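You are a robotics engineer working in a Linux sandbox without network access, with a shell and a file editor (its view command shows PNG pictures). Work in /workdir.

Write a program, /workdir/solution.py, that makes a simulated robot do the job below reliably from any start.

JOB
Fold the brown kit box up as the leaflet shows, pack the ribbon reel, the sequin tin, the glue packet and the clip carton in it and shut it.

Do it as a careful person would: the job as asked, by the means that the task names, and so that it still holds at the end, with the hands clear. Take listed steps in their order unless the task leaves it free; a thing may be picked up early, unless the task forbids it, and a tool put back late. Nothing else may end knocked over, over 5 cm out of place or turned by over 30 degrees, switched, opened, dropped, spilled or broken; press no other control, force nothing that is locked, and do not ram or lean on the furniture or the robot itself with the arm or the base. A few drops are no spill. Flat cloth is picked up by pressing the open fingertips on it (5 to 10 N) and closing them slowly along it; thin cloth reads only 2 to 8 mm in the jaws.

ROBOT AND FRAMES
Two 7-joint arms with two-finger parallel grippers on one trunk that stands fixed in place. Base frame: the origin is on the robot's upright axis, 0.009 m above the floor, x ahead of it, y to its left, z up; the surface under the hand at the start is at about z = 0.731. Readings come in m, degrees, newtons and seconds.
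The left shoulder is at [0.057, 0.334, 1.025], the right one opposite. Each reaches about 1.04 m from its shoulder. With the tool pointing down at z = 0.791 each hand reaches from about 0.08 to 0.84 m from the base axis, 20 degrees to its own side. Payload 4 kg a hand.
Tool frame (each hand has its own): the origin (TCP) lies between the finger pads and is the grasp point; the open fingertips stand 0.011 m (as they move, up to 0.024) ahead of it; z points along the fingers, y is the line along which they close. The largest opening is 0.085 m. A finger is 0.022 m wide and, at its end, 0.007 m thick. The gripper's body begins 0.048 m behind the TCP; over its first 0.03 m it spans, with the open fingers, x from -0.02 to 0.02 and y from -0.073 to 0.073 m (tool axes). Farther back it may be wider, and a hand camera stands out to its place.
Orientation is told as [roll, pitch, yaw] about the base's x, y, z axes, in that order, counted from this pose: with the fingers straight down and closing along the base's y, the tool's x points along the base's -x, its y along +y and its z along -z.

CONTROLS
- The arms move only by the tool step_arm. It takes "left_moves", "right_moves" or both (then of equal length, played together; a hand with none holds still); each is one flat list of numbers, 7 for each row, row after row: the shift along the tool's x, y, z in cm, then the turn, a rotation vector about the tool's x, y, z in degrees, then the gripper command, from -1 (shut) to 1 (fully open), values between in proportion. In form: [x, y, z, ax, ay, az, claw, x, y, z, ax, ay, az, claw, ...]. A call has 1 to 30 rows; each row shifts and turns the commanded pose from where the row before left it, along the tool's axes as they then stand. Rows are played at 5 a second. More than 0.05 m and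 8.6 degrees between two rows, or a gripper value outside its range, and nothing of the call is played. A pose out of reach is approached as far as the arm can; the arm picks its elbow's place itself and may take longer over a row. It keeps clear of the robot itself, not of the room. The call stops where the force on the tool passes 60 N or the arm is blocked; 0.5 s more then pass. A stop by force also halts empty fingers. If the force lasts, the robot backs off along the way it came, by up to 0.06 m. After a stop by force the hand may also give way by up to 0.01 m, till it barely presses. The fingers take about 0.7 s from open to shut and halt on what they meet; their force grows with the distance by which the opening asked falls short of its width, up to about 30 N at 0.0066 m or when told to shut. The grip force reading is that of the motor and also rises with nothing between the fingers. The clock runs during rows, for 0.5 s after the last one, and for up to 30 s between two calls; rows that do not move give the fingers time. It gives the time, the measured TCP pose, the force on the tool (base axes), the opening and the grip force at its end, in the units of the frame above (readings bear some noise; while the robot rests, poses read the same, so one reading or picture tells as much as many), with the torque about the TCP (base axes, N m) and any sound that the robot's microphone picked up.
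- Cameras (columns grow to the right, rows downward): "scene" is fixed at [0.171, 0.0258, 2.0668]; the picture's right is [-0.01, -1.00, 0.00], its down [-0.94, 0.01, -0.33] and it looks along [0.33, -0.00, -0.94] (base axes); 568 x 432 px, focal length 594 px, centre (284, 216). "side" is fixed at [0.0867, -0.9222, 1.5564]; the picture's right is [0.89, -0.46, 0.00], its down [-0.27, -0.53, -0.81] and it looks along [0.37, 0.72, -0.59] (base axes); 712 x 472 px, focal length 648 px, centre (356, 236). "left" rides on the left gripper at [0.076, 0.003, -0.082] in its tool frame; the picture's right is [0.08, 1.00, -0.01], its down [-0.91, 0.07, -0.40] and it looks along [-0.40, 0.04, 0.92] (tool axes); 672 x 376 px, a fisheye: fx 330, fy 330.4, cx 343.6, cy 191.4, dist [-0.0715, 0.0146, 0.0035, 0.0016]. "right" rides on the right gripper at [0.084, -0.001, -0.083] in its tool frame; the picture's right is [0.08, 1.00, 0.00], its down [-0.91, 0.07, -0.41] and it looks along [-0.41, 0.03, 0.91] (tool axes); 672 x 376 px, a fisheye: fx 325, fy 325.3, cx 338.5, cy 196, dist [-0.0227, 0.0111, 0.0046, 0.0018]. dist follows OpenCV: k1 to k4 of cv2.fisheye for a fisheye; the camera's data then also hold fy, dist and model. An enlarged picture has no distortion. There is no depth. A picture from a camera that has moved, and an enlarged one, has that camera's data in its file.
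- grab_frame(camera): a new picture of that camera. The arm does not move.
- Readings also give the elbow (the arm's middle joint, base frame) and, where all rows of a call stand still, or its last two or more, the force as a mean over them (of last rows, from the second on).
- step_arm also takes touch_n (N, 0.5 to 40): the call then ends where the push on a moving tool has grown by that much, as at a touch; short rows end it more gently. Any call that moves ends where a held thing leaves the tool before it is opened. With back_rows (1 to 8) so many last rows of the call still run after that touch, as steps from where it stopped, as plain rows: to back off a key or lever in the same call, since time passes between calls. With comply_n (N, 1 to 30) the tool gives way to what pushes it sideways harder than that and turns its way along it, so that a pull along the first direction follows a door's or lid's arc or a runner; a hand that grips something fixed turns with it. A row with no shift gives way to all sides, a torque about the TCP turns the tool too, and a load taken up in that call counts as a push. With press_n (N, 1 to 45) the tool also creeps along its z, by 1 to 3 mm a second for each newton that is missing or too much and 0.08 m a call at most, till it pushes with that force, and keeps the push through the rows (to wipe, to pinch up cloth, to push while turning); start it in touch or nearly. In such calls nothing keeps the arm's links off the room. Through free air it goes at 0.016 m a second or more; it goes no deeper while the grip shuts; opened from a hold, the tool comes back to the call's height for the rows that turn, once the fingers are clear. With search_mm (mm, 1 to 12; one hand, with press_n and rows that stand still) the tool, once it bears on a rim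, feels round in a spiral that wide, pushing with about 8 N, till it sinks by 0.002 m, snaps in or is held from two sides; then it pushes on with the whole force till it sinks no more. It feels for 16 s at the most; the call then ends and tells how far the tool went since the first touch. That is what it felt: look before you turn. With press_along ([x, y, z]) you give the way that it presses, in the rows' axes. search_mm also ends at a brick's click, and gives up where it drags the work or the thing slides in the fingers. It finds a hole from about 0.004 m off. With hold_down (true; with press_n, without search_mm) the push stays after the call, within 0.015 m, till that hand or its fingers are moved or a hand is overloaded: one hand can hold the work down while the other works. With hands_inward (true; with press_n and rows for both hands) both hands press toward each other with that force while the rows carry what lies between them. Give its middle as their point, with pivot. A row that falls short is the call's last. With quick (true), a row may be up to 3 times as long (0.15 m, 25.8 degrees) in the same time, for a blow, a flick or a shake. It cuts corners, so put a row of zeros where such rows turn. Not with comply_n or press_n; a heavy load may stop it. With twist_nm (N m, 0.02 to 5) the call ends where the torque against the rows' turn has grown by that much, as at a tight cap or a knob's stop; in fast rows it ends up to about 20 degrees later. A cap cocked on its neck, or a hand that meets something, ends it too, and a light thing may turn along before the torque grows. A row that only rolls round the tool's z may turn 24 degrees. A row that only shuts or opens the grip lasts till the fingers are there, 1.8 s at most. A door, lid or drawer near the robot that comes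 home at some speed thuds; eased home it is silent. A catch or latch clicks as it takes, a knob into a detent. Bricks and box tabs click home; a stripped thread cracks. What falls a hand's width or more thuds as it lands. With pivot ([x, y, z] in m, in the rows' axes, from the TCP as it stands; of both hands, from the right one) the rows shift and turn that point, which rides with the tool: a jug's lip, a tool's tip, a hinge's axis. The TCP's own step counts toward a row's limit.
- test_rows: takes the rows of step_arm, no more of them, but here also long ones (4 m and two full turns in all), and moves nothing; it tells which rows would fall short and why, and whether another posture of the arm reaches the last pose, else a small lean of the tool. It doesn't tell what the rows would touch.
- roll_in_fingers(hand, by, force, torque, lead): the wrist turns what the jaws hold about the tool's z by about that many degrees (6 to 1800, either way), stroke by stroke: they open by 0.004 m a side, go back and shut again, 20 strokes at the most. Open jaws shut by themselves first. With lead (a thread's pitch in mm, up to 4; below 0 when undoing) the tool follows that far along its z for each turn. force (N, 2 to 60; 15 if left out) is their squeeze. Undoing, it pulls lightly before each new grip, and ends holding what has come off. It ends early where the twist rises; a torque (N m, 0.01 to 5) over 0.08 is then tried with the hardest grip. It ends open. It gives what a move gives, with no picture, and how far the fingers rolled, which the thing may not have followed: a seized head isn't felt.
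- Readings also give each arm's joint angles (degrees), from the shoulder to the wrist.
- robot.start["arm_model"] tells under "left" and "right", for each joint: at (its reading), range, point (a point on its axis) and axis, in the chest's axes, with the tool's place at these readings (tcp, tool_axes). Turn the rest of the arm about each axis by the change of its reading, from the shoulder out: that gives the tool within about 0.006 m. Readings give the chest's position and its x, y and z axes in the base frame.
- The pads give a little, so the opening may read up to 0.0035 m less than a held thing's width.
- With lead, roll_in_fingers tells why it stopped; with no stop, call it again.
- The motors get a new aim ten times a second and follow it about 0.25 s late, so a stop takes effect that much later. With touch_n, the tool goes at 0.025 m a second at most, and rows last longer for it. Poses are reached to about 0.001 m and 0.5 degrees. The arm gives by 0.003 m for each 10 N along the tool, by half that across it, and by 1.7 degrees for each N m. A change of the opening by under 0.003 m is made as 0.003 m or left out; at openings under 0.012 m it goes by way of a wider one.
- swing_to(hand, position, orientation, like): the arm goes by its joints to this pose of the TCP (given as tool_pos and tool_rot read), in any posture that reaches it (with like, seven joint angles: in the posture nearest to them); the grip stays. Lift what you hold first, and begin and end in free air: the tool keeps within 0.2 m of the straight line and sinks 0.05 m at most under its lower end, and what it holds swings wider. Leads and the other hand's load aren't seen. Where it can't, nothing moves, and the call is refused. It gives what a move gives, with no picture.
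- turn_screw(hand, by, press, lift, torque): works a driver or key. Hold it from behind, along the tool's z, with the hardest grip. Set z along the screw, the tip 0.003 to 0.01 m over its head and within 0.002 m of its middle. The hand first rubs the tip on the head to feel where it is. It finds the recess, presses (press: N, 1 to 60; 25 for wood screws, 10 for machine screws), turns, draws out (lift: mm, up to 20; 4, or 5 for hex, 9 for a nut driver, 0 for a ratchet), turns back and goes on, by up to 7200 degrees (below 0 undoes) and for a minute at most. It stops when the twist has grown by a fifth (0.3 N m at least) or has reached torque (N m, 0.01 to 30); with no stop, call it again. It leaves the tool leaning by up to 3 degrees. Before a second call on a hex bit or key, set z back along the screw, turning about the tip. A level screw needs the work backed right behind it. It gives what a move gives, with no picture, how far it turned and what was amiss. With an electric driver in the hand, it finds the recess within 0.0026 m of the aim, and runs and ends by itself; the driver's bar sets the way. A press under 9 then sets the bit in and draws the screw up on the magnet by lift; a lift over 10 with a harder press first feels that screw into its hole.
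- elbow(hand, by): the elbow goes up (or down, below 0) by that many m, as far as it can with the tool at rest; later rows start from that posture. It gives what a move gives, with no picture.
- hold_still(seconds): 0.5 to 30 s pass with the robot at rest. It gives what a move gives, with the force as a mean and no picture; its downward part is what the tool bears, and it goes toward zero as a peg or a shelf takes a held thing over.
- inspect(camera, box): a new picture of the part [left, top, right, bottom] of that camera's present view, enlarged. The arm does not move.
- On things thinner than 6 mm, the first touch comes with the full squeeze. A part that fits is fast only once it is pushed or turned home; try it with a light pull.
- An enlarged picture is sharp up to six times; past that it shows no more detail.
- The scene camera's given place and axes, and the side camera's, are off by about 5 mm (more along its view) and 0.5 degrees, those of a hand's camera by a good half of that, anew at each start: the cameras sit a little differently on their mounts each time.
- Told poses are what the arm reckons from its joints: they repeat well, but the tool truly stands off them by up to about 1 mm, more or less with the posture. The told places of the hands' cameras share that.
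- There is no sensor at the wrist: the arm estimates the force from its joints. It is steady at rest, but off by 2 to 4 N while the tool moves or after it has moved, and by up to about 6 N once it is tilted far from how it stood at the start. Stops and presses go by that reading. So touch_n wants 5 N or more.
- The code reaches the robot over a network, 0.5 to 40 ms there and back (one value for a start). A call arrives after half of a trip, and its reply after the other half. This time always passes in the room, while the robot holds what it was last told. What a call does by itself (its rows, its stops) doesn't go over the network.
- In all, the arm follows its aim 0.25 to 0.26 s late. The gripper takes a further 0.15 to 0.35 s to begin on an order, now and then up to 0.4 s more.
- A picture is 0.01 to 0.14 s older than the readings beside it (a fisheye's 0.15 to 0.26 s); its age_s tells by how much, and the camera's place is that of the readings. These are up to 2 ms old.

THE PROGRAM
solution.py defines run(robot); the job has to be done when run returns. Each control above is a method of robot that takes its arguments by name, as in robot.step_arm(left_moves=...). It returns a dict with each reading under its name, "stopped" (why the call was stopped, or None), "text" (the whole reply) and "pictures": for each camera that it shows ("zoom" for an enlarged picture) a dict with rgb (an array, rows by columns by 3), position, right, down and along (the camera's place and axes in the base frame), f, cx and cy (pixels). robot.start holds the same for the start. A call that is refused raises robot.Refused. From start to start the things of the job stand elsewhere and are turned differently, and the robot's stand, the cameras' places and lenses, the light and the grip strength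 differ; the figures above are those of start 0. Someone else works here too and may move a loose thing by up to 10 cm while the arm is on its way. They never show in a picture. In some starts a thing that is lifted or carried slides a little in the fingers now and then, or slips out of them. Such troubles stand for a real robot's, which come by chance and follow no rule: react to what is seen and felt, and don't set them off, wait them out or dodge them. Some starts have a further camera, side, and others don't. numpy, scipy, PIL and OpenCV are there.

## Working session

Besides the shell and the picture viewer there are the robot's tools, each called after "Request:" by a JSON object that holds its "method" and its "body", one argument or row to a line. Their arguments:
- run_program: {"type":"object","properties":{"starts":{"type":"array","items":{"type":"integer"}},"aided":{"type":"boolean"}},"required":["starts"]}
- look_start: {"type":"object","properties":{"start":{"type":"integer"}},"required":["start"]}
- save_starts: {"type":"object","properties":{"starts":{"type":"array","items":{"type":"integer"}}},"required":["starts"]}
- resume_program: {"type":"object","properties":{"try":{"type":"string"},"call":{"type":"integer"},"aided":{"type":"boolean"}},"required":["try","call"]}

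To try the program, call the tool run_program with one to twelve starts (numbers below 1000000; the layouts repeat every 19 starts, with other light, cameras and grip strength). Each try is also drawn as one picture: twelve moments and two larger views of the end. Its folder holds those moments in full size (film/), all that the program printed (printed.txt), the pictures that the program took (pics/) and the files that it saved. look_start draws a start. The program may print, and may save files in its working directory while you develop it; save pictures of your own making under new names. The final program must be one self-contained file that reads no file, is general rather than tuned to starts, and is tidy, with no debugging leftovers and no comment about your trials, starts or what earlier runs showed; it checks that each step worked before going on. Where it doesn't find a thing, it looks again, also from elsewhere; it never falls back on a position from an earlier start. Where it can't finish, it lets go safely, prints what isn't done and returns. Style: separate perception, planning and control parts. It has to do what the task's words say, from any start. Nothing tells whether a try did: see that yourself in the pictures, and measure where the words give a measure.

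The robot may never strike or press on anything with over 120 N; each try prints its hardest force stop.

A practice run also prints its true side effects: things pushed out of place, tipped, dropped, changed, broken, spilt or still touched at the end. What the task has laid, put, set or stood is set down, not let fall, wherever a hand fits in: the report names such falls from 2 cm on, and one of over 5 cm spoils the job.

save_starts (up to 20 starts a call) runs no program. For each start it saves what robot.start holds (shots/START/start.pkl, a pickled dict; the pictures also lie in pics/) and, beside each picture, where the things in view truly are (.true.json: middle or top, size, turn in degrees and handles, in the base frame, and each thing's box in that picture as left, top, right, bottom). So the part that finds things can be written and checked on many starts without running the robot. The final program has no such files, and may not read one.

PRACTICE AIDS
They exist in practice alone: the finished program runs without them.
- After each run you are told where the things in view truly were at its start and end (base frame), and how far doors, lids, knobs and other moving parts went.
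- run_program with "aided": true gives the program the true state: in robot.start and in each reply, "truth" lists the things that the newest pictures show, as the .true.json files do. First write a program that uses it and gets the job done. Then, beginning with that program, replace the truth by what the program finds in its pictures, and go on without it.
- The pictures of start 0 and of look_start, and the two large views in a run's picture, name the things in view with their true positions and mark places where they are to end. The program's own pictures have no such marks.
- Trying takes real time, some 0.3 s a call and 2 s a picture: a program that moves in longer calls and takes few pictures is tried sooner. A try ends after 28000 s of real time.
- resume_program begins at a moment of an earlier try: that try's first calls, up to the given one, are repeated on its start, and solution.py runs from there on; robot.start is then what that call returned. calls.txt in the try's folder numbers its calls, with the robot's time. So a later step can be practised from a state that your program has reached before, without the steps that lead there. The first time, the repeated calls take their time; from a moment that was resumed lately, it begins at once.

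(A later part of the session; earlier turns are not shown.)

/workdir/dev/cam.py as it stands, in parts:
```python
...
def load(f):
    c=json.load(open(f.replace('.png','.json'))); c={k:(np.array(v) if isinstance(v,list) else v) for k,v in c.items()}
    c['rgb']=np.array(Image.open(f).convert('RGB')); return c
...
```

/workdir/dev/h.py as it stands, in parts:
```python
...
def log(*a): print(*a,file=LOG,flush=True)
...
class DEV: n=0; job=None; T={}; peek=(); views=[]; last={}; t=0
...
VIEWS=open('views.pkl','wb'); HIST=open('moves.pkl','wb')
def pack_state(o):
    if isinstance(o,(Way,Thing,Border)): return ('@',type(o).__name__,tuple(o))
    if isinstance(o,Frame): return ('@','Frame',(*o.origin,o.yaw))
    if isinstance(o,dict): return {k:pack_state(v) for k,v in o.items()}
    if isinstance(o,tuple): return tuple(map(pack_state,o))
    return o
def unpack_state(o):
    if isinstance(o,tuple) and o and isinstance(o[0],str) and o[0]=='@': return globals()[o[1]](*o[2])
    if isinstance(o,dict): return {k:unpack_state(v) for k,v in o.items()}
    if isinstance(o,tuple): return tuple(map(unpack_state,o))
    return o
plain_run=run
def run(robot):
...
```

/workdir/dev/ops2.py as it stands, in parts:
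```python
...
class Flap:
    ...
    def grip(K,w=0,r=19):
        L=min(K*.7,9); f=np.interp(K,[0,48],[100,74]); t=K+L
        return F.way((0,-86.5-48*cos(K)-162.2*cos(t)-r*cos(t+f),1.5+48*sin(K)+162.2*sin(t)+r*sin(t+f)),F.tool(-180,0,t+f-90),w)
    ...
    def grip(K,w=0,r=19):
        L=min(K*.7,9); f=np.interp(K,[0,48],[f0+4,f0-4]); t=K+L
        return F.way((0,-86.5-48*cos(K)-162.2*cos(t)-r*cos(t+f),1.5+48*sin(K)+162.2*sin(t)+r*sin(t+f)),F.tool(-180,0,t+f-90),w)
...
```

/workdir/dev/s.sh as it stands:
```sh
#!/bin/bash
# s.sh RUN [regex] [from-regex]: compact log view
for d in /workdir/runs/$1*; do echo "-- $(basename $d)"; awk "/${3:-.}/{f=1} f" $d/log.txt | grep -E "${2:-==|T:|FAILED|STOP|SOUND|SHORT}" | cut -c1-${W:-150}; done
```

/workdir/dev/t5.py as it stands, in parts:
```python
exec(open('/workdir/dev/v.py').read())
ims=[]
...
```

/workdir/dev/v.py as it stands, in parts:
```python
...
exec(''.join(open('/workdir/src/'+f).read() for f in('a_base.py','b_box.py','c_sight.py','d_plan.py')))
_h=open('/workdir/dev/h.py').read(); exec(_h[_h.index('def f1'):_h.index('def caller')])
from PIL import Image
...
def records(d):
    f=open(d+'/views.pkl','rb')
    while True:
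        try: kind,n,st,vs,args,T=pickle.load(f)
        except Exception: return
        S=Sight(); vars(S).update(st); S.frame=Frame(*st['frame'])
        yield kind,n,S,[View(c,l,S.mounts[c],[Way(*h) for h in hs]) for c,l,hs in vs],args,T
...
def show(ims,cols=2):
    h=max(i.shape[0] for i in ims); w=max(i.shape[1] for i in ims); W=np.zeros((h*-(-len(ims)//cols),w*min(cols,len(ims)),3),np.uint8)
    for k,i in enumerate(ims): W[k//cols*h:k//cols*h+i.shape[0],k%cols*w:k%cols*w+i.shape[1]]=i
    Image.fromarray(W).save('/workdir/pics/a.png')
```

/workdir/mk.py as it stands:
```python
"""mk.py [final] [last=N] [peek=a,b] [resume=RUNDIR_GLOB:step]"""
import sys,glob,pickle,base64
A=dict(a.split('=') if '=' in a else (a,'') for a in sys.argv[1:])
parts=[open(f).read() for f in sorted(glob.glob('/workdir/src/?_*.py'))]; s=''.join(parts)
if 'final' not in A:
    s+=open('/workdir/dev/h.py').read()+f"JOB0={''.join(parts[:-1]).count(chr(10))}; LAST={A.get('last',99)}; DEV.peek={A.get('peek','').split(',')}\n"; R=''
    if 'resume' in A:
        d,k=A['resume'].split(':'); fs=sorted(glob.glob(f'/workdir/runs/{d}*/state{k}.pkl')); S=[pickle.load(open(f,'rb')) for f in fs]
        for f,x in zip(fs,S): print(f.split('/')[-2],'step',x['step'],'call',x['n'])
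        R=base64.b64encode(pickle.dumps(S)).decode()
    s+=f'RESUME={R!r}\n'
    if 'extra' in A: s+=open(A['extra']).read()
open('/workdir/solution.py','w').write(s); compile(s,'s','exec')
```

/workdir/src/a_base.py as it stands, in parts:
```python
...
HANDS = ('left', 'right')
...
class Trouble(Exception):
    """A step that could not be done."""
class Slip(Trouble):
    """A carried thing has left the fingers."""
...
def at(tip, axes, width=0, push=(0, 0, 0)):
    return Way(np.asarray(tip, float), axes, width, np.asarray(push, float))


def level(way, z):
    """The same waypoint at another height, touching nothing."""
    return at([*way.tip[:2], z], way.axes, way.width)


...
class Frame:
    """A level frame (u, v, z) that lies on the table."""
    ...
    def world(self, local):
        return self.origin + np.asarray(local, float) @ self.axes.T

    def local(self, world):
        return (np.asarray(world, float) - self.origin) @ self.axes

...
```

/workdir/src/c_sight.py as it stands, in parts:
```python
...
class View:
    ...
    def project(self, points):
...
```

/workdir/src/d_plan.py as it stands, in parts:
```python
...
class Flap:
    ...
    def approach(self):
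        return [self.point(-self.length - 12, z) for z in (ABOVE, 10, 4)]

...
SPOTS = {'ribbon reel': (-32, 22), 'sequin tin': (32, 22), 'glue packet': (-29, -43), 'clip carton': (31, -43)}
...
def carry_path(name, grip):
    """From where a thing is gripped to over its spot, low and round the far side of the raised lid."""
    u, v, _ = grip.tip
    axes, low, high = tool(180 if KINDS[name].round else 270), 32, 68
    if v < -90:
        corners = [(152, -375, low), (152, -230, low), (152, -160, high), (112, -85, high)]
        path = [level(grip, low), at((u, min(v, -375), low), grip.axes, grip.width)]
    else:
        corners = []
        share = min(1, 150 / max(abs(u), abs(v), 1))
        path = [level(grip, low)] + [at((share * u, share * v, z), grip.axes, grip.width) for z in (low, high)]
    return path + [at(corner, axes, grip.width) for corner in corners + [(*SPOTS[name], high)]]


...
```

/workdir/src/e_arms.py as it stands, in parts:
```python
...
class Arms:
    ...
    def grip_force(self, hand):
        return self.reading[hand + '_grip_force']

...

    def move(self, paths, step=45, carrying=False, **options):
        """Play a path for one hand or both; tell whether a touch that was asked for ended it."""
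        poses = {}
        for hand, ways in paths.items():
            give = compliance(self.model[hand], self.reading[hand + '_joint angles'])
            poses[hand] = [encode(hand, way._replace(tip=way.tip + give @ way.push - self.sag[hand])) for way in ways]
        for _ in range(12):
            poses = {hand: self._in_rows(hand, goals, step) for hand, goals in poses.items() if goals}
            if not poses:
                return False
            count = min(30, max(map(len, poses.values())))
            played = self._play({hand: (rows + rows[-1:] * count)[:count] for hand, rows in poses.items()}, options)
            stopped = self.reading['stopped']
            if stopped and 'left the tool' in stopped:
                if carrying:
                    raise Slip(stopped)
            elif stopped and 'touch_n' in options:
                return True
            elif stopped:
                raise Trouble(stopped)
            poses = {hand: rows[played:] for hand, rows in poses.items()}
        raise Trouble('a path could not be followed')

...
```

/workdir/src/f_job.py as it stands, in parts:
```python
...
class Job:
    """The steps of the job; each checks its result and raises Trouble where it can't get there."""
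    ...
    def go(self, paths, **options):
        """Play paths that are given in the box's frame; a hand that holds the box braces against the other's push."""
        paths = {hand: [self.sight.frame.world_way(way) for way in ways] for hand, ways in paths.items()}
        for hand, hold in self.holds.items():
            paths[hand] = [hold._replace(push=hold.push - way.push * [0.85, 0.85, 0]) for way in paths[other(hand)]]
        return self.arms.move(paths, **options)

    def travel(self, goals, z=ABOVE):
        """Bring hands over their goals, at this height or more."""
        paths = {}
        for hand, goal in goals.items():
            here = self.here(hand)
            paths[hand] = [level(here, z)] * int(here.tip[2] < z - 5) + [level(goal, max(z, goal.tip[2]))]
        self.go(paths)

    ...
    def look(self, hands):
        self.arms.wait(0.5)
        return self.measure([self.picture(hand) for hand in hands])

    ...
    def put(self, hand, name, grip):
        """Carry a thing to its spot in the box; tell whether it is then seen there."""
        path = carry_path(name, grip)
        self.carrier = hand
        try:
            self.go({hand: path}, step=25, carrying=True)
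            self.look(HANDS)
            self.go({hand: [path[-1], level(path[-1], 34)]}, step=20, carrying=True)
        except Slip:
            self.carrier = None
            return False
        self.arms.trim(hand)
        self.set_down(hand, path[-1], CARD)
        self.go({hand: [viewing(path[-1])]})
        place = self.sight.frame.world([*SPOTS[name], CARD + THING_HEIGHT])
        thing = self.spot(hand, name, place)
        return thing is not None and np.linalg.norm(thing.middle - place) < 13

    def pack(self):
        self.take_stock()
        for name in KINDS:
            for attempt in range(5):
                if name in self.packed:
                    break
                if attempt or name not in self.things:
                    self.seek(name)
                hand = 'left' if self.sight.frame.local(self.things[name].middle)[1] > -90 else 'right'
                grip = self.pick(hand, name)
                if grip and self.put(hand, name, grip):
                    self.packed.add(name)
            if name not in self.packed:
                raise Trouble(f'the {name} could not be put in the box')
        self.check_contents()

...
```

```bash
cd /workdir && cat > dev/sub.py <<'E'
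def sub(p,pairs):
    s=open(p).read()
    for a,b in pairs:
        assert s.count(a)==1,a
        s=s.replace(a,b)
    open(p,'w').write(s)
E
python3 - <<'E'
exec(open('dev/sub.py').read())
sub('src/e_arms.py',[("def move(self, paths, step=45, carrying=False, **options):","def move(self, paths, step=45, carrier=None, **options):"),
('''            stopped = self.reading['stopped']
            if stopped and 'left the tool' in stopped:
                if carrying:
                    raise Slip(stopped)
            elif stopped and 'touch_n' in options:
                return True
            elif stopped:
                raise Trouble(stopped)
''','''            stopped = self.reading['stopped'] or ''
            lost = 'left the tool' in stopped
            if carrier and (lost or self.grip_force(carrier) < 2):
                raise Slip
            if stopped and not lost:
                if 'touch_n' in options:
                    return True
                raise Trouble(stopped)
''')])
sub('src/f_job.py',[('''            self.go({hand: path}, step=25, carrying=True)
            self.look(HANDS)
            self.go({hand: [path[-1], level(path[-1], 34)]}, step=20, carrying=True)
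        except Slip:
''','''            self.go({hand: path}, step=25, carrier=hand)
            self.look(HANDS)
            self.go({hand: [path[-1], level(path[-1], 34)]}, step=20, carrier=hand)
        except Slip:
            print(f'The {name} slipped out of the fingers.')
'''),
('''            if name not in self.packed:
                raise Trouble(f'the {name} could not be put in the box')
''','')])
sub('src/d_plan.py',[('''    return path + [at(corner, axes, grip.width) for corner in corners + [(*SPOTS[name], high)]]''',
'''    return path + [at(corner, axes, grip.width) for corner in corners + [(*SPOTS[name], z) for z in (high, 53)]]''')])
E
cat > dev/x_fault.py <<'E'
# forced faults, chosen by layout
_cp=carry_path; _put=Job.put; _ppe=Job.press_past_ears; _lift=Job.lift; DONE=set()
def variant():
    p=np.array(DEV.job.robot.start['left_tool_pos']); return int(np.argmin([np.linalg.norm(p-q) for q in POS]))
DROPS=[{'ribbon reel':(-20,84),'clip carton':None},{'sequin tin':None,'glue packet':(80,-70)},{'sequin tin':(35,60),'clip carton':(62,-60)},{'ribbon reel':(-25,104),'glue packet':(25,-57)}]
def put(s,hand,name,grip):
    D=DROPS[variant()]
    if name in D and name not in DONE:
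        DONE.add(name); path=_cp(name,grip); p=path if D[name] is None else path[:-2]+[path[-2]._replace(tip=np.array([*D[name],68.]))]
        s.go({hand:p},step=25); s.go({hand:[p[-1]._replace(width=grip.width+8)]*4}); log('FORCED DROP',name); return False
    return _put(s,hand,name,grip)
def ppe(s):
    _ppe(s)
    if variant()==0 and 'ppe' not in DONE: DONE.add('ppe'); raise Trouble('forced')
def lift(s,hand,flap,**k):
    if variant()==1 and flap.name in('near side','far wing') and flap.name not in DONE: DONE.add(flap.name); return s.travel({hand:flap.approach()[0]})
    return _lift(s,hand,flap,**k)
Job.put,Job.press_past_ears,Job.lift=put,ppe,lift
E
python3 - <<'E'
import pickle
P=[list(pickle.load(open(f'/workdir/shots/{k}/start.pkl','rb'))['left_tool_pos']) for k in (5,13,8,10)]; print(P)
import glob
print([(f.split('/')[-2],pickle.load(open(f,'rb'))['left_tool_pos']) for f in glob.glob('/workdir/shots/[23]?/start.pkl')])
open('/workdir/dev/x_fault.py','a').write(f'POS={P}\n')
E
python3 mk.py extra=dev/x_fault.py; timeout 300 python3 dev/mock.py 5 | grep -v roll_home
```

```text
[[0.4941, 0.2255, 1.0183], [0.3745, 0.0365, 1.0321], [0.4926, 0.2299, 1.0047], [0.5107, 0.1854, 0.9688]]
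[]
start 5
The box is folded, packed and shut.
  calls 417 time 581 pictures 84
```

Request:
{"method": "run_program", "body": {
  "starts": [5,13,8,10],
  "aided": true
}}

```text
start 5: the program ran to its end; ended at 352 s after 189 calls; force stops 0; side effects: none; picture: runs/057_start5/film.png
truly, at the start (base frame, m): brown kit box middle [0.566, 0.078, 0.733], turned 157.0 degrees; ribbon reel middle [0.589, 0.318, 0.74], turned -81.0 degrees; brown kit box inside top [0.565, 0.077, 0.734], turned 157.0 degrees; sequin tin middle [0.649, 0.34, 0.742], turned -97.0 degrees; glue packet middle [0.446, -0.397, 0.74], turned -134.0 degrees; clip carton middle [0.59, -0.331, 0.74], turned -83.0 degrees; brown kit box right front ear middle [0.513, 0.223, 0.733], turned to -0.0 degrees (shut 90.0, open 0.0); brown kit box right side middle [0.469, 0.12, 0.733], turned to 0.0 degrees (shut 90.0, open 0.0); brown kit box left lid wing middle [0.568, -0.161, 0.733], turned to 0.0 degrees (shut 90.0, open 0.0); brown kit box front wall middle [0.609, 0.18, 0.733], turned to -0.0 degrees (shut 90.0, open 0.0); brown kit box lid middle [0.481, -0.121, 0.733], turned to 0.0 degrees (shut 90.0, open 0.0); brown kit box wall top middle [0.62, 0.205, 0.733], turned to -0.0 degrees (shut 90.0, open 0.0); brown kit box inner wall middle [0.631, 0.23, 0.733], turned to 0.0 degrees (shut 90.0, open 0.0); brown kit box lid flap middle [0.442, -0.214, 0.733], turned to 0.0 degrees (shut 90.0, open 0.0); brown kit box back wall middle [0.523, -0.024, 0.733], turned to -0.0 degrees (shut 90.0, open 0.0); brown kit box left back ear middle [0.62, -0.065, 0.733], turned to 0.0 degrees (shut 90.0, open 0.0)
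truly, at the end (base frame, m): brown kit box middle [0.535, 0.081, 0.733], turned 159.0 degrees; ribbon reel middle [0.589, 0.318, 0.74], turned -81.0 degrees; brown kit box inside top [0.535, 0.08, 0.734], turned 159.0 degrees; sequin tin middle [0.649, 0.34, 0.742], turned -97.0 degrees; glue packet middle [0.446, -0.397, 0.74], turned -134.0 degrees; clip carton middle [0.59, -0.331, 0.74], turned -83.0 degrees; brown kit box inner wall middle [0.579, 0.197, 0.792], turned to 59.5 degrees (shut 90.0, open 0.0); brown kit box wall top middle [0.58, 0.199, 0.766], turned to 0.2 degrees (shut 90.0, open 0.0); brown kit box right front ear middle [0.514, 0.18, 0.76], turned to 86.6 degrees (shut 90.0, open 0.0); brown kit box left front ear middle [0.617, 0.14, 0.761], turned to 87.9 degrees (shut 90.0, open 0.0); brown kit box front wall middle [0.572, 0.179, 0.749], turned to 40.9 degrees (shut 90.0, open 0.0); brown kit box right side middle [0.457, 0.111, 0.757], turned to 83.6 degrees (shut 90.0, open 0.0); brown kit box left side middle [0.615, 0.051, 0.757], turned to 81.9 degrees (shut 90.0, open 0.0); brown kit box lid middle [0.459, -0.121, 0.733], turned to 0.0 degrees (shut 90.0, open 0.0); brown kit box lid flap middle [0.424, -0.216, 0.733], turned to 0.0 degrees (shut 90.0, open 0.0); brown kit box left back ear middle [0.56, -0.019, 0.76], turned to 84.9 degrees (shut 90.0, open 0.0)
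truly, parts that move: brown kit box right front ear turns from 90 (shut) to 0 (open) degrees: -0 at the start, -12.8 to 158.4 on the way, 86.6 at the end; brown kit box right side turns from 90 (shut) to 0 (open) degrees: 0 at the start, 0 to 140.6 on the way, 83.6 at the end; brown kit box left lid wing turns from 90 (shut) to 0 (open) degrees: 0 at the start, 0 to 0 on the way, 0 at the end; brown kit box front wall turns from 90 (shut) to 0 (open) degrees: -0 at the start, -0.1 to 92 on the way, 40.9 at the end; brown kit box lid turns from 90 (shut) to 0 (open) degrees: 0 at the start, 0 to 0 on the way, 0 at the end; brown kit box wall top turns from 90 (shut) to 0 (open) degrees: -0 at the start, -0 to 12.7 on the way, 0.2 at the end; brown kit box inner wall turns from 90 (shut) to 0 (open) degrees: 0 at the start, 0 to 116.8 on the way, 59.5 at the end; brown kit box lid flap turns from 90 (shut) to 0 (open) degrees: 0 at the start, 0 to 0 on the way, 0 at the end
Could not fold the front wall: forced.
Could not fold the wings and the flap: the box is not seen as it should be.
Could not fold the wings and the flap: the box is not seen as it should be.
Could not fold the wings and the flap: the box is not seen as it should be.
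Not done: fold the wings and the flap, fold the back wall, pack the things, shut the lid.

start 13: the program ran to its end; ended at 786 s after 493 calls; force stops 0; side effects: pen pot was pushed out of place; sequin tin was let fall 4 cm into its place; picture: runs/057_start13/film.png
truly, at the start (base frame, m): brown kit box middle [0.373, -0.049, 0.748], turned 175.0 degrees; ribbon reel middle [0.38, 0.196, 0.756], turned -91.0 degrees; brown kit box inside top [0.373, -0.05, 0.749], turned 175.0 degrees; sequin tin middle [0.483, 0.193, 0.756], turned -134.0 degrees; glue packet middle [0.317, -0.467, 0.756], turned -84.0 degrees; clip carton middle [0.434, -0.461, 0.755], turned -71.0 degrees; brown kit box front wall middle [0.382, 0.062, 0.748], turned to -0.0 degrees (shut 90.0, open 0.0); brown kit box wall top middle [0.384, 0.089, 0.748], turned to -0.0 degrees (shut 90.0, open 0.0); brown kit box inner wall middle [0.386, 0.116, 0.748], turned to 0.0 degrees (shut 90.0, open 0.0); brown kit box right front ear middle [0.277, 0.072, 0.748], turned to -0.0 degrees (shut 90.0, open 0.0); brown kit box left front ear middle [0.487, 0.055, 0.748], turned to -0.0 degrees (shut 90.0, open 0.0); brown kit box right side middle [0.267, -0.04, 0.748], turned to 0.0 degrees (shut 90.0, open 0.0); brown kit box left side middle [0.478, -0.057, 0.748], turned to 0.0 degrees (shut 90.0, open 0.0); brown kit box left lid wing middle [0.45, -0.275, 0.748], turned to 0.0 degrees (shut 90.0, open 0.0); brown kit box lid flap middle [0.347, -0.365, 0.748], turned to 0.0 degrees (shut 90.0, open 0.0); brown kit box back wall middle [0.364, -0.159, 0.748], turned to -0.0 degrees (shut 90.0, open 0.0)
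truly, at the end (base frame, m): brown kit box middle [0.485, 0.05, 0.748], turned 166.0 degrees; ribbon reel middle [0.456, 0.077, 0.759], turned -60.0 degrees; brown kit box inside top [0.484, 0.049, 0.749], turned 166.0 degrees; glue packet middle [0.491, 0.017, 0.759], turned -133.0 degrees; clip carton middle [0.502, 0.003, 0.778], turned 76.0 degrees; brown kit box wall top middle [0.505, 0.131, 0.796], turned to 90.5 degrees (shut 90.0, open 0.0); brown kit box front wall middle [0.506, 0.134, 0.772], turned to 89.4 degrees (shut 90.0, open 0.0); brown kit box inner wall middle [0.504, 0.128, 0.772], turned to 88.7 degrees (shut 90.0, open 0.0); brown kit box lid flap middle [0.503, 0.123, 0.77], turned to 84.9 degrees (shut 90.0, open 0.0); brown kit box left front ear middle [0.555, 0.119, 0.771], turned to 89.6 degrees (shut 90.0, open 0.0); brown kit box right front ear middle [0.454, 0.144, 0.772], turned to 89.6 degrees (shut 90.0, open 0.0); brown kit box lid middle [0.483, 0.043, 0.793], turned to 94.8 degrees (shut 90.0, open 0.0); brown kit box left side middle [0.563, 0.031, 0.772], turned to 91.6 degrees (shut 90.0, open 0.0); brown kit box left lid wing middle [0.556, 0.028, 0.774], turned to 97.9 degrees (shut 90.0, open 0.0); brown kit box right side middle [0.405, 0.07, 0.772], turned to 89.6 degrees (shut 90.0, open 0.0); brown kit box right lid wing middle [0.411, 0.064, 0.774], turned to 97.0 degrees (shut 90.0, open 0.0)
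truly, parts that move: brown kit box front wall turns from 90 (shut) to 0 (open) degrees: -0 at the start, -0.1 to 92.5 on the way, 89.4 at the end; brown kit box wall top turns from 90 (shut) to 0 (open) degrees: -0 at the start, -0.1 to 91.6 on the way, 90.5 at the end; brown kit box inner wall turns from 90 (shut) to 0 (open) degrees: 0 at the start, 0 to 120 on the way, 88.7 at the end; brown kit box right front ear turns from 90 (shut) to 0 (open) degrees: -0 at the start, -9.6 to 153.9 on the way, 89.6 at the end; brown kit box left front ear turns from 90 (shut) to 0 (open) degrees: -0 at the start, -9.2 to 154.8 on the way, 89.6 at the end; brown kit box right side turns from 90 (shut) to 0 (open) degrees: 0 at the start, 0 to 139 on the way, 89.6 at the end; brown kit box left side turns from 90 (shut) to 0 (open) degrees: 0 at the start, 0 to 138.9 on the way, 91.6 at the end; brown kit box left lid wing turns from 90 (shut) to 0 (open) degrees: 0 at the start, 0 to 165.5 on the way, 97.9 at the end
The box is folded, packed and shut.

start 8: the program ran to its end; ended at 537 s after 322 calls; force stops 0; side effects: sequin tin was let fall 4 cm into its place; picture: runs/057_start8/film.png
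truly, at the start (base frame, m): brown kit box middle [0.495, 0.039, 0.74], turned 172.0 degrees; ribbon reel middle [0.504, 0.297, 0.748], turned -71.0 degrees; brown kit box inside top [0.494, 0.037, 0.742], turned 172.0 degrees; sequin tin middle [0.57, 0.335, 0.749], turned -51.0 degrees; glue packet middle [0.51, -0.346, 0.749], turned -110.0 degrees; clip carton middle [0.681, -0.387, 0.748], turned -143.0 degrees; brown kit box left lid wing middle [0.56, -0.192, 0.74], turned to 0.0 degrees (shut 90.0, open 0.0); brown kit box lid middle [0.466, -0.176, 0.74], turned to -0.0 degrees (shut 90.0, open 0.0); brown kit box inner wall middle [0.517, 0.202, 0.74], turned to 0.0 degrees (shut 90.0, open 0.0); brown kit box wall top middle [0.513, 0.175, 0.74], turned to -0.0 degrees (shut 90.0, open 0.0); brown kit box back wall middle [0.48, -0.071, 0.74], turned to -0.0 degrees (shut 90.0, open 0.0); brown kit box left back ear middle [0.585, -0.085, 0.74], turned to 0.0 degrees (shut 90.0, open 0.0); brown kit box front wall middle [0.509, 0.148, 0.74], turned to -0.0 degrees (shut 90.0, open 0.0); brown kit box lid flap middle [0.453, -0.276, 0.74], turned to 0.0 degrees (shut 90.0, open 0.0); brown kit box right front ear middle [0.405, 0.164, 0.74], turned to -0.0 degrees (shut 90.0, open 0.0); brown kit box right lid wing middle [0.371, -0.166, 0.74], turned to 0.0 degrees (shut 90.0, open 0.0)
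truly, at the end (base frame, m): brown kit box middle [0.553, 0.065, 0.74], turned 179.0 degrees; ribbon reel middle [0.521, 0.085, 0.751], turned -56.0 degrees; brown kit box inside top [0.553, 0.063, 0.742], turned 179.0 degrees; sequin tin middle [0.586, 0.107, 0.766], turned -1.0 degrees; glue packet middle [0.467, -0.407, 0.749], turned -107.0 degrees; clip carton middle [0.681, -0.387, 0.748], turned -143.0 degrees; brown kit box lid flap middle [0.547, -0.178, 0.896], turned to 62.4 degrees (shut 90.0, open 0.0); brown kit box wall top middle [0.555, 0.148, 0.788], turned to 90.6 degrees (shut 90.0, open 0.0); brown kit box right side middle [0.471, 0.067, 0.765], turned to 89.4 degrees (shut 90.0, open 0.0); brown kit box right lid wing middle [0.474, -0.109, 0.84], turned to 97.9 degrees (shut 90.0, open 0.0); brown kit box right front ear middle [0.502, 0.15, 0.765], turned to 89.6 degrees (shut 90.0, open 0.0); brown kit box right back ear middle [0.496, -0.019, 0.765], turned to 85.4 degrees (shut 90.0, open 0.0); brown kit box inner wall middle [0.555, 0.145, 0.765], turned to 88.6 degrees (shut 90.0, open 0.0); brown kit box front wall middle [0.555, 0.152, 0.765], turned to 89.4 degrees (shut 90.0, open 0.0); brown kit box lid middle [0.548, -0.12, 0.824], turned to -0.0 degrees (shut 90.0, open 0.0); brown kit box back wall middle [0.55, -0.04, 0.756], turned to 40.3 degrees (shut 90.0, open 0.0)
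truly, parts that move: brown kit box left lid wing turns from 90 (shut) to 0 (open) degrees: 0 at the start, 0 to 164.1 on the way, 97.2 at the end; brown kit box lid turns from 90 (shut) to 0 (open) degrees: -0 at the start, -0 to 11.8 on the way, -0 at the end; brown kit box inner wall turns from 90 (shut) to 0 (open) degrees: 0 at the start, 0 to 119.2 on the way, 88.6 at the end; brown kit box wall top turns from 90 (shut) to 0 (open) degrees: -0 at the start, -0.1 to 91.3 on the way, 90.6 at the end; brown kit box back wall turns from 90 (shut) to 0 (open) degrees: -0 at the start, -0.1 to 90.5 on the way, 40.3 at the end; brown kit box left back ear turns from 90 (shut) to 0 (open) degrees: 0 at the start, -9.3 to 152 on the way, 85.5 at the end; brown kit box front wall turns from 90 (shut) to 0 (open) degrees: -0 at the start, -0.1 to 92.3 on the way, 89.4 at the end; brown kit box lid flap turns from 90 (shut) to 0 (open) degrees: 0 at the start, 0 to 107.5 on the way, 62.4 at the end
Could not pack the things: the sequin tin was not found.
Could not pack the things: the sequin tin was not found.
Could not pack the things: the sequin tin was not found.
Not done: pack the things, shut the lid.

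start 10: the program ran to its end; ended at 530 s after 307 calls; force stops 0; side effects: kit reel was dropped, not set down; ribbon reel was let fall 5 cm into its place; picture: runs/057_start10/film.png
truly, at the start (base frame, m): brown kit box middle [0.458, 0.04, 0.735], turned -169.0 degrees; ribbon reel middle [0.376, 0.302, 0.742], turned -94.0 degrees; brown kit box inside top [0.459, 0.039, 0.737], turned -169.0 degrees; sequin tin middle [0.474, 0.297, 0.744], turned -74.0 degrees; glue packet middle [0.438, -0.36, 0.744], turned -56.0 degrees; clip carton middle [0.518, -0.384, 0.742], turned -125.0 degrees; brown kit box left front ear middle [0.541, 0.17, 0.735], turned to -0.0 degrees (shut 90.0, open 0.0); brown kit box wall top middle [0.433, 0.176, 0.735], turned to -0.0 degrees (shut 90.0, open 0.0); brown kit box front wall middle [0.438, 0.149, 0.735], turned to -0.0 degrees (shut 90.0, open 0.0); brown kit box inner wall middle [0.428, 0.203, 0.735], turned to 0.0 degrees (shut 90.0, open 0.0); brown kit box left side middle [0.562, 0.06, 0.735], turned to 0.0 degrees (shut 90.0, open 0.0); brown kit box right front ear middle [0.334, 0.131, 0.735], turned to -0.0 degrees (shut 90.0, open 0.0); brown kit box lid middle [0.498, -0.172, 0.735], turned to 0.0 degrees (shut 90.0, open 0.0); brown kit box lid flap middle [0.517, -0.271, 0.735], turned to 0.0 degrees (shut 90.0, open 0.0); brown kit box left lid wing middle [0.593, -0.158, 0.735], turned to 0.0 degrees (shut 90.0, open 0.0); box leaflet middle [0.734, 0.018, 0.866], turned -84.0 degrees
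truly, at the end (base frame, m): brown kit box middle [0.424, 0.034, 0.735], turned -167.0 degrees; ribbon reel middle [0.363, 0.177, 0.742], turned 93.0 degrees; brown kit box inside top [0.425, 0.032, 0.737], turned -167.0 degrees; sequin tin middle [0.474, 0.297, 0.744], turned -74.0 degrees; glue packet middle [0.438, -0.36, 0.744], turned -56.0 degrees; clip carton middle [0.518, -0.384, 0.742], turned -125.0 degrees; brown kit box lid flap middle [0.481, -0.203, 0.891], turned to 61.5 degrees (shut 90.0, open 0.0); brown kit box right side middle [0.345, 0.015, 0.759], turned to 89.4 degrees (shut 90.0, open 0.0); brown kit box wall top middle [0.405, 0.115, 0.783], turned to 90.2 degrees (shut 90.0, open 0.0); brown kit box right lid wing middle [0.393, -0.155, 0.835], turned to 97.5 degrees (shut 90.0, open 0.0); brown kit box right front ear middle [0.354, 0.103, 0.76], turned to 89.6 degrees (shut 90.0, open 0.0); brown kit box right back ear middle [0.391, -0.062, 0.759], turned to 85.9 degrees (shut 90.0, open 0.0); brown kit box inner wall middle [0.406, 0.111, 0.76], turned to 88.9 degrees (shut 90.0, open 0.0); brown kit box front wall middle [0.404, 0.118, 0.759], turned to 89.4 degrees (shut 90.0, open 0.0); brown kit box lid middle [0.467, -0.147, 0.819], turned to -0.0 degrees (shut 90.0, open 0.0); brown kit box back wall middle [0.449, -0.069, 0.751], turned to 40.3 degrees (shut 90.0, open 0.0)
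truly, parts that move: brown kit box left front ear turns from 90 (shut) to 0 (open) degrees: -0 at the start, -9.7 to 152.8 on the way, 89.6 at the end; brown kit box wall top turns from 90 (shut) to 0 (open) degrees: -0 at the start, -0.1 to 91.4 on the way, 90.2 at the end; brown kit box front wall turns from 90 (shut) to 0 (open) degrees: -0 at the start, -0.1 to 93.3 on the way, 89.4 at the end; brown kit box inner wall turns from 90 (shut) to 0 (open) degrees: 0 at the start, 0 to 120.4 on the way, 88.9 at the end; brown kit box left side turns from 90 (shut) to 0 (open) degrees: 0 at the start, 0 to 139.2 on the way, 89.4 at the end; brown kit box right front ear turns from 90 (shut) to 0 (open) degrees: -0 at the start, -7.7 to 158.2 on the way, 89.6 at the end; brown kit box lid turns from 90 (shut) to 0 (open) degrees: 0 at the start, -0.1 to 11 on the way, -0 at the end; brown kit box lid flap turns from 90 (shut) to 0 (open) degrees: 0 at the start, 0 to 106 on the way, 61.5 at the end
Could not pack the things: the ribbon reel was not found.
Could not pack the things: the ribbon reel was not found.
Could not pack the things: the ribbon reel was not found.
Not done: pack the things, shut the lid.
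```

View /workdir/runs/057_start13/film.png

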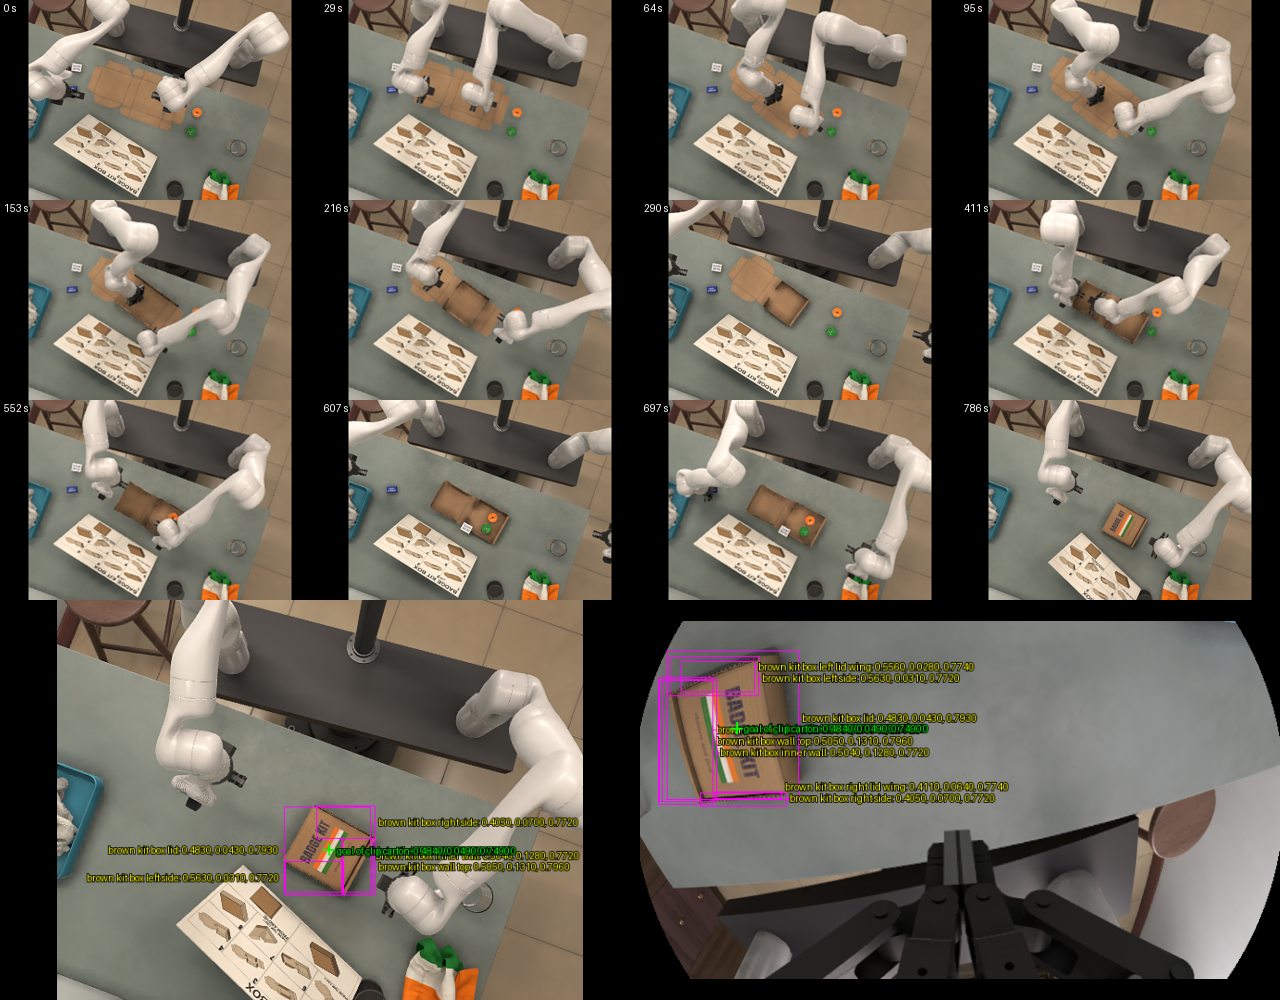

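```bash
cd /workdir; W=125 dev/s.sh 057_start13 'overview|pick:34[89]|pick:359|FORCED|STOP|none|seek|set_down:369' '== 6' | head -70
```

```text
-- 057_start13
#266 overview:67 |l -180,433,267 |r 88,-571,270
#268 pick:348 |r -40,-279,215
#269 pick:349 |l -140,127,214 w=59.9 g=0
#276 pick:359 |l -115.3,116.1,3.2 w=59.9 g=0
#284 set_down:369 |l -31.6,21.3,6.8 w=45.9 g=18
#291 pick:349 |l -23,166,214 w=63.3 g=0
#298 pick:359 |l -14.5,139.7,3.3 w=66.2 g=0
FORCED DROP sequin tin
#303 overview:67 |l -180,433,268 |r 88,-571,271
#305 pick:348 |r -40,-280,215
#306 pick:349 |l 2,21,215 w=65.1 g=0
#313 pick:359 |l 30.6,21.8,6.4 w=65.1 g=0
#321 set_down:369 |l 31.4,21.7,6.3 w=51.4 g=18
#327 pick:348 |l -1,250,213
#328 pick:349 |r 5,-568,216 w=54.8 g=0
#335 pick:359 |r -7.2,-542.6,2.6 w=54.8 g=0
FORCED DROP glue packet
#340 overview:67 |l -179,433,267 |r 87,-572,269
#342 pick:348 |r -40,-280,214
#343 pick:349 |l 82,-101,214 w=51.1 g=0
  #349 left glue packet: none
  #356 left glue packet: none
  #363 left glue packet: none
#365 overview:67 |l -180,434,264 |r 87,-572,269
#367 pick:348 |r -40,-281,214
#368 pick:349 |l 85,-99,212 w=50.3 g=0
  #374 left glue packet: none
  #381 left glue packet: none
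  #388 left glue packet: none
#390 overview:67 |l -180,434,264 |r 88,-572,269
#392 pick:348 |r -40,-280,213
#393 pick:349 |l 85,-102,210 w=50.0 g=0
  #399 left glue packet: none
  #406 left glue packet: none
  #413 left glue packet: none
#415 overview:67 |l -180,434,263 |r 88,-573,269
#417 pick:348 |r -40,-280,213
#418 pick:349 |l 76,-100,210 w=50.7 g=0
  #424 left glue packet: none
  #431 left glue packet: none
  #438 left glue packet: none
#440 pick:348 |l -1,250,208
#441 pick:349 |r 66,-478,214 w=51.1 g=0
#448 pick:359 |r 82.4,-506.0,3.3 w=51.1 g=0
#458 set_down:369 |r 31.5,-41.8,25.7 w=32.9 g=15 STOP in row 5 (right hand): the force on the tool changed by as
```

```bash
cd /workdir && awk '/#440/{f=1} f' runs/057_start13/log.txt | head -24 | cut -c1-140; cat > /tmp/t.py <<'E'
exec(open('/workdir/dev/v.py').read())
_h=open('/workdir/dev/h.py').read(); exec(_h[_h.index('def pack_state'):_h.index('plain_run=run')])
for d in ('057_start13','053_start13'):
    st=pickle.load(open(f'runs/{d}/state6.pkl','rb')); J=unpack_state(st['job']); S=unpack_state(st['sight']); F=S['frame']; b=J['borders'][1]
    print(F.origin,F.yaw,b,F.local(b.point),b.inward@F.axes)
last=None; ims=[]
for kind,n,S,vs,args,T in records('runs/057_start13'):
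    if 'box leaflet' in T:
        t=T['box leaflet']; p=np.array(t['centre'])
        if last is None or np.linalg.norm(p-last)>.002: print(n,t); last=p
    if n>440 and len(ims)<6: ims+=[v.rgb.astype(np.uint8) for v in vs]; print(n,[v.camera for v in vs])
show(ims[:6])
E
python3 /tmp/t.py
```

```text
#440 pick:348 |l -1,250,208
#441 pick:349 |r 66,-478,214 w=51.1 g=0
#442 pick:351 |r 65,-476,89 w=51.1 g=0
  #444 right clip carton: 433.8,-462.2,-70.3,51.4,33.9 err -0.2,-1.2,0.7,0.4,0.9
#445 pick:356 |r 82.3,-507.5,39.4 w=51.1 g=0
  #447 right clip carton: 434.9,-465.8,-70.6,56.4,33.4 err 0.9,-4.8,0.4,5.4,0.4
#448 pick:359 |r 82.4,-506.0,3.3 w=51.1 g=0
#449 pick:361 |r 82.6,-505.9,3.4 w=35.2 g=0
#450 pick:361 |r 82.7,-505.7,3.2 w=33.3 g=2
#452 put:380 |r 152.1,-176.4,58.9 w=32.9 g=15
#453 put:380 |r 31.6,-42.4,53.1 w=32.9 g=15
  #456 fit 0.75 483.6,46.1,-14.1 err -0.9,2.1,-0.5
#457 put:382 |r 32.1,-42.7,33.4 w=32.9 g=15
#458 set_down:369 |r 31.5,-41.8,25.7 w=32.9 g=15 STOP in row 5 (right hand): the force on the tool changed by as
#459 set_down:372 |r 30.5,-43.4,26.6 w=41.1 g=0
#460 set_down:373 |r 30,-43,101 w=40.7 g=0
#461 put:389 |r 30,-74,91 w=28.9 g=0
  #463 right clip carton: 502.0,-9.0,76.0,57.7,37.1 err -1.0,-6.0,-0.0,6.7,4.1
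#464 check_contents:409 |r -41,-281,216
#465 check_contents:410 |l -11,-7,137
  #467 left ribbon reel: 456.6,72.6,-90.0,43.7,42.7 err 0.6,1.6,0.0,-3.3,-4.3
  #467 left sequin tin: 519.6,56.4,18.4,49.7,49.4 err 0.6,0.4,0.0,-2.3,-2.6
  #467 left glue packet: 488.1,-2.9,77.7,51.6,15.9 err -3.9,-13.9,30.7,2.6,-23.1
  #467 left clip carton: 498.3,-3.6,76.0,58.4,39.7 err -4.7,-0.6,-0.0,7.4,6.7
[461.4  54.8 746.1] -14.834436291257862 Border(point=array([ 594.6, -142.4,  746.1]), inward=array([-1. ,  0.3, -0. ]), half_length=210.0) [ 179.3 -156.5    0. ] [-1.  0.  0.]
[463.   62.5 746.4] -15.288062717463005 Border(point=array([ 597. , -136.6,  746.4]), inward=array([-1. ,  0.3, -0. ]), half_length=210.0) [ 181.8 -156.7    0. ] [-1.  0.  0.]
198 {'name': 'box leaflet', 'centre': [0.685, -0.171, 0.879], 'size': [0.42, 0.193, 0.265], 'yaw': -107.0, 'tilt': 0, 'foot_top_z': [0.746, 1.012]}
444 ['right']
447 ['right']
456 ['left', 'right']
463 ['right']
467 ['left']
```

```bash
cd /workdir && awk '/#468/{f=1} f' runs/057_start13/log.txt | grep -v ' fit'| head -24 | cut -c1-140; cat > /tmp/t.py <<'E'
exec(open('/workdir/dev/v.py').read())
ims=[]
for kind,n,S,vs,args,T in records('runs/057_start13'):
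    if n in(416,456,463) and n not in [i[0] for i in ims] or n>470 and n not in [i[0] for i in ims]: ims+=[(n,cv2.resize(v.rgb.astype(np.uint8),None,fx=.6,fy=.6)) for v in vs]; print(n,[v.camera for v in vs])
show([i[1] for i in ims[:9]],3)
E
python3 /tmp/t.py; ls runs/057_start13/film
```

```text
416 ['scene']
456 ['left', 'right']
463 ['right']
474 ['right']
493 ['left', 'right']
00_0s.png
01_29s.png
02_64s.png
03_95s.png
04_153s.png
05_216s.png
06_290s.png
07_411s.png
08_552s.png
09_607s.png
10_697s.png
11_786s.png
```

View /workdir/pics/a.png

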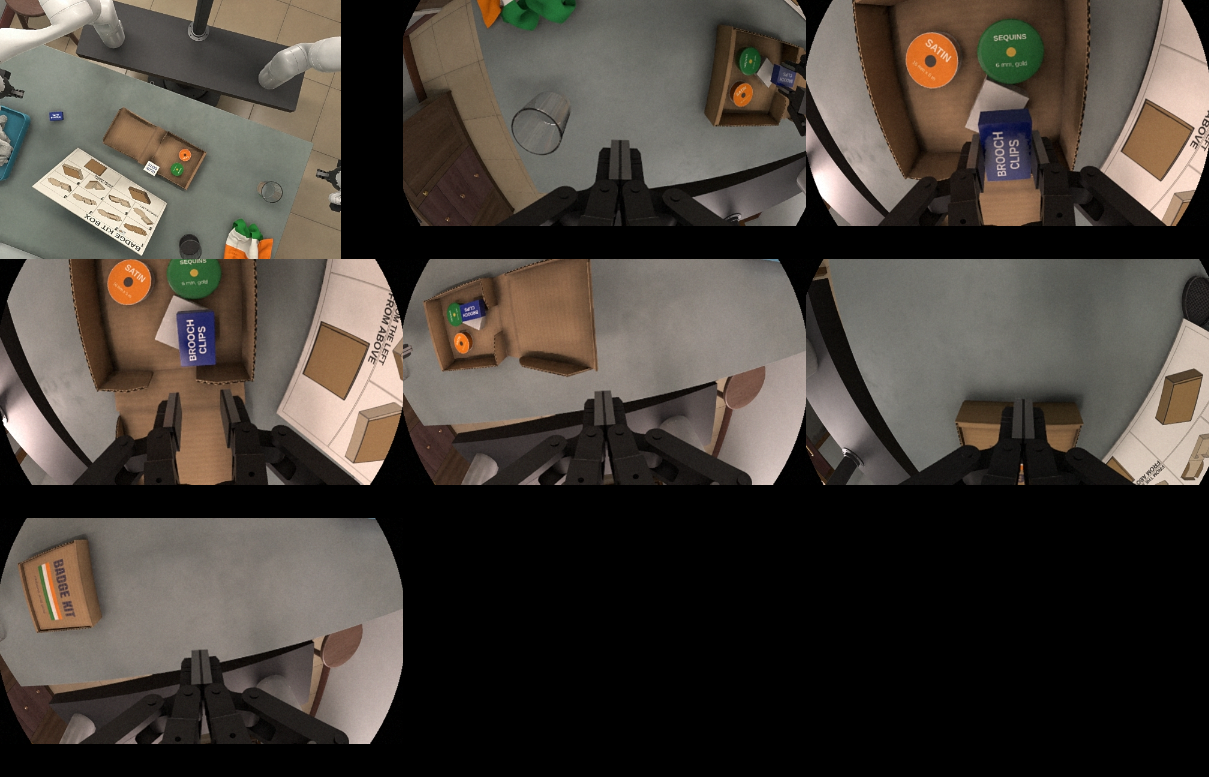

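```bash
cd /workdir && cat > /tmp/t.py <<'E'
exec(open('/workdir/dev/v.py').read())
ims=[]
for d in ('057_start13','056_start90','056_start93'):
    sc=None
    for kind,n,S,vs,args,T in records('runs/'+d):
        if vs[0].camera=='scene' and n>100 and sc is None: sc=vs[0]
        if 'box leaflet' in T: t=T['box leaflet']
        if sc is not None: break
    F=Frame(*np.array(t['centre'][:2])*1000,t['foot_top_z'][0]*1000,t['yaw']+90); im=cv2.resize(sc.rgb.astype(np.uint8),None,fx=2,fy=2); print(t)
    P=[(-96.5,s*210,0) for s in(-1,1)]+[(-96.5+k*265,s*210,265) for s in(-1,1) for k in(.5,.6,.73)]
    q=sc.project(F.world(P))*2+.5
    for p in q: cv2.circle(im,tuple(np.round(p).astype(int).tolist()),2,(255,0,0),-1)
    a=np.maximum(q.min(0).astype(int)-15,0); b=q.max(0).astype(int)+15; ims.append(im[a[1]:b[1],a[0]:b[0]])
for d,nm in (('057_start10','reel'),('057_start8','sequin')):
    R=[(n,vs[0]) for kind,n,S,vs,args,T in records('runs/'+d) if kind=='find' and nm in args[0] and vs[0].camera=='left']
    ims.append(cv2.resize(R[-2 if nm=='reel' else -1][1].rgb.astype(np.uint8),None,fx=.7,fy=.7))
show(ims,3)
E
python3 /tmp/t.py;  W=140 dev/s.sh 057_start5 . 'FAILED' | head -32
```

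```text
-- 057_start5
FAILED Trouble('forced') 
#127 withdraw:475 |l 50,131,215
#128 withdraw:475 |r -4,-115,216
== 3 fold the front wall call 129 t=229
#130 take:51 |l -41,220,129
#131 take:52 |r -0,-33,110
#133 look:77 left T: A=52 B=2 C=66 S+=82 S-=84 FE-=88
  #133 fit 0.78 552.0,83.2,-23.5 err 4.5,9.7,0.0 S+=83(+1) A=64(+12) C=90(+24) S-=85
  #133 fit 0.92 547.8,73.9,-23.4 err 0.3,0.4,0.1 S+=83(+1) A=51 C=29(-38) S-=85(+1)
  #133 fit 0.95 548.1,73.7,-23.5 err 0.6,0.2,0.0 S+=84(+2) A=52 C=66 S-=84
  #133 fit 0.78 551.5,83.2,-23.4 err 4.0,9.7,0.1 S+=83 A=62(+10) C=12(-55) S-=85(+1)
#134 hold:38 |r -0.9,-33.1,14.5
#135 hold:39 |r -0.9,-33.2,6.5 f=2,-1,-29
#136 raise_front:226 |l 49,211,80
#137 raise_front:227 |l 49.1,205.7,5.4
#138 raise_front:231 |l 49.0,55.2,69.0
#139 press_past_ears:235 |l 48.6,45.9,47.4
#140 press_past_ears:235 |l 48.4,51.1,38.2
#142 press_past_ears:239 |l 48.7,49.8,39.8
#143 let_go:44 |r -1,-33,81
#144 roll_home:246 |r -22.5,37.0,65.1
#145 roll_home:247 |r -24.5,50.1,32.5
#146 roll_home:248 |l 49.8,43.2,49.5
#147 roll_home:249 |l 39,99,79
#148 hold:38 |l -22.3,88.3,62.4
#149 hold:39 |l -25.8,88.3,40.4
#150 roll_home:251 |l -25.6,81.2,40.5 |r -25.9,75.8,14.5
#151 roll_home:253 |l -29.1,84.5,32.2 |r -23.2,70.8,11.7
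#152 roll_home:254 |r -2,-171,131
#153 fold_front:269 |l -29.0,80.9,28.3
#155 fold_front:269 |l -32.4,78.4,21.6Traceback (most recent call last):
  File "/tmp/t.py", line 9, in <module>
    F=Frame(*np.array(t['centre'][:2])*1000,t['foot_top_z'][0]*1000,t['yaw']+90); im=cv2.resize(sc.rgb.astype(np.uint8),None,fx=2,fy=2); print(t)
                      ^
NameError: name 't' is not defined. Did you mean: 'T'?
```

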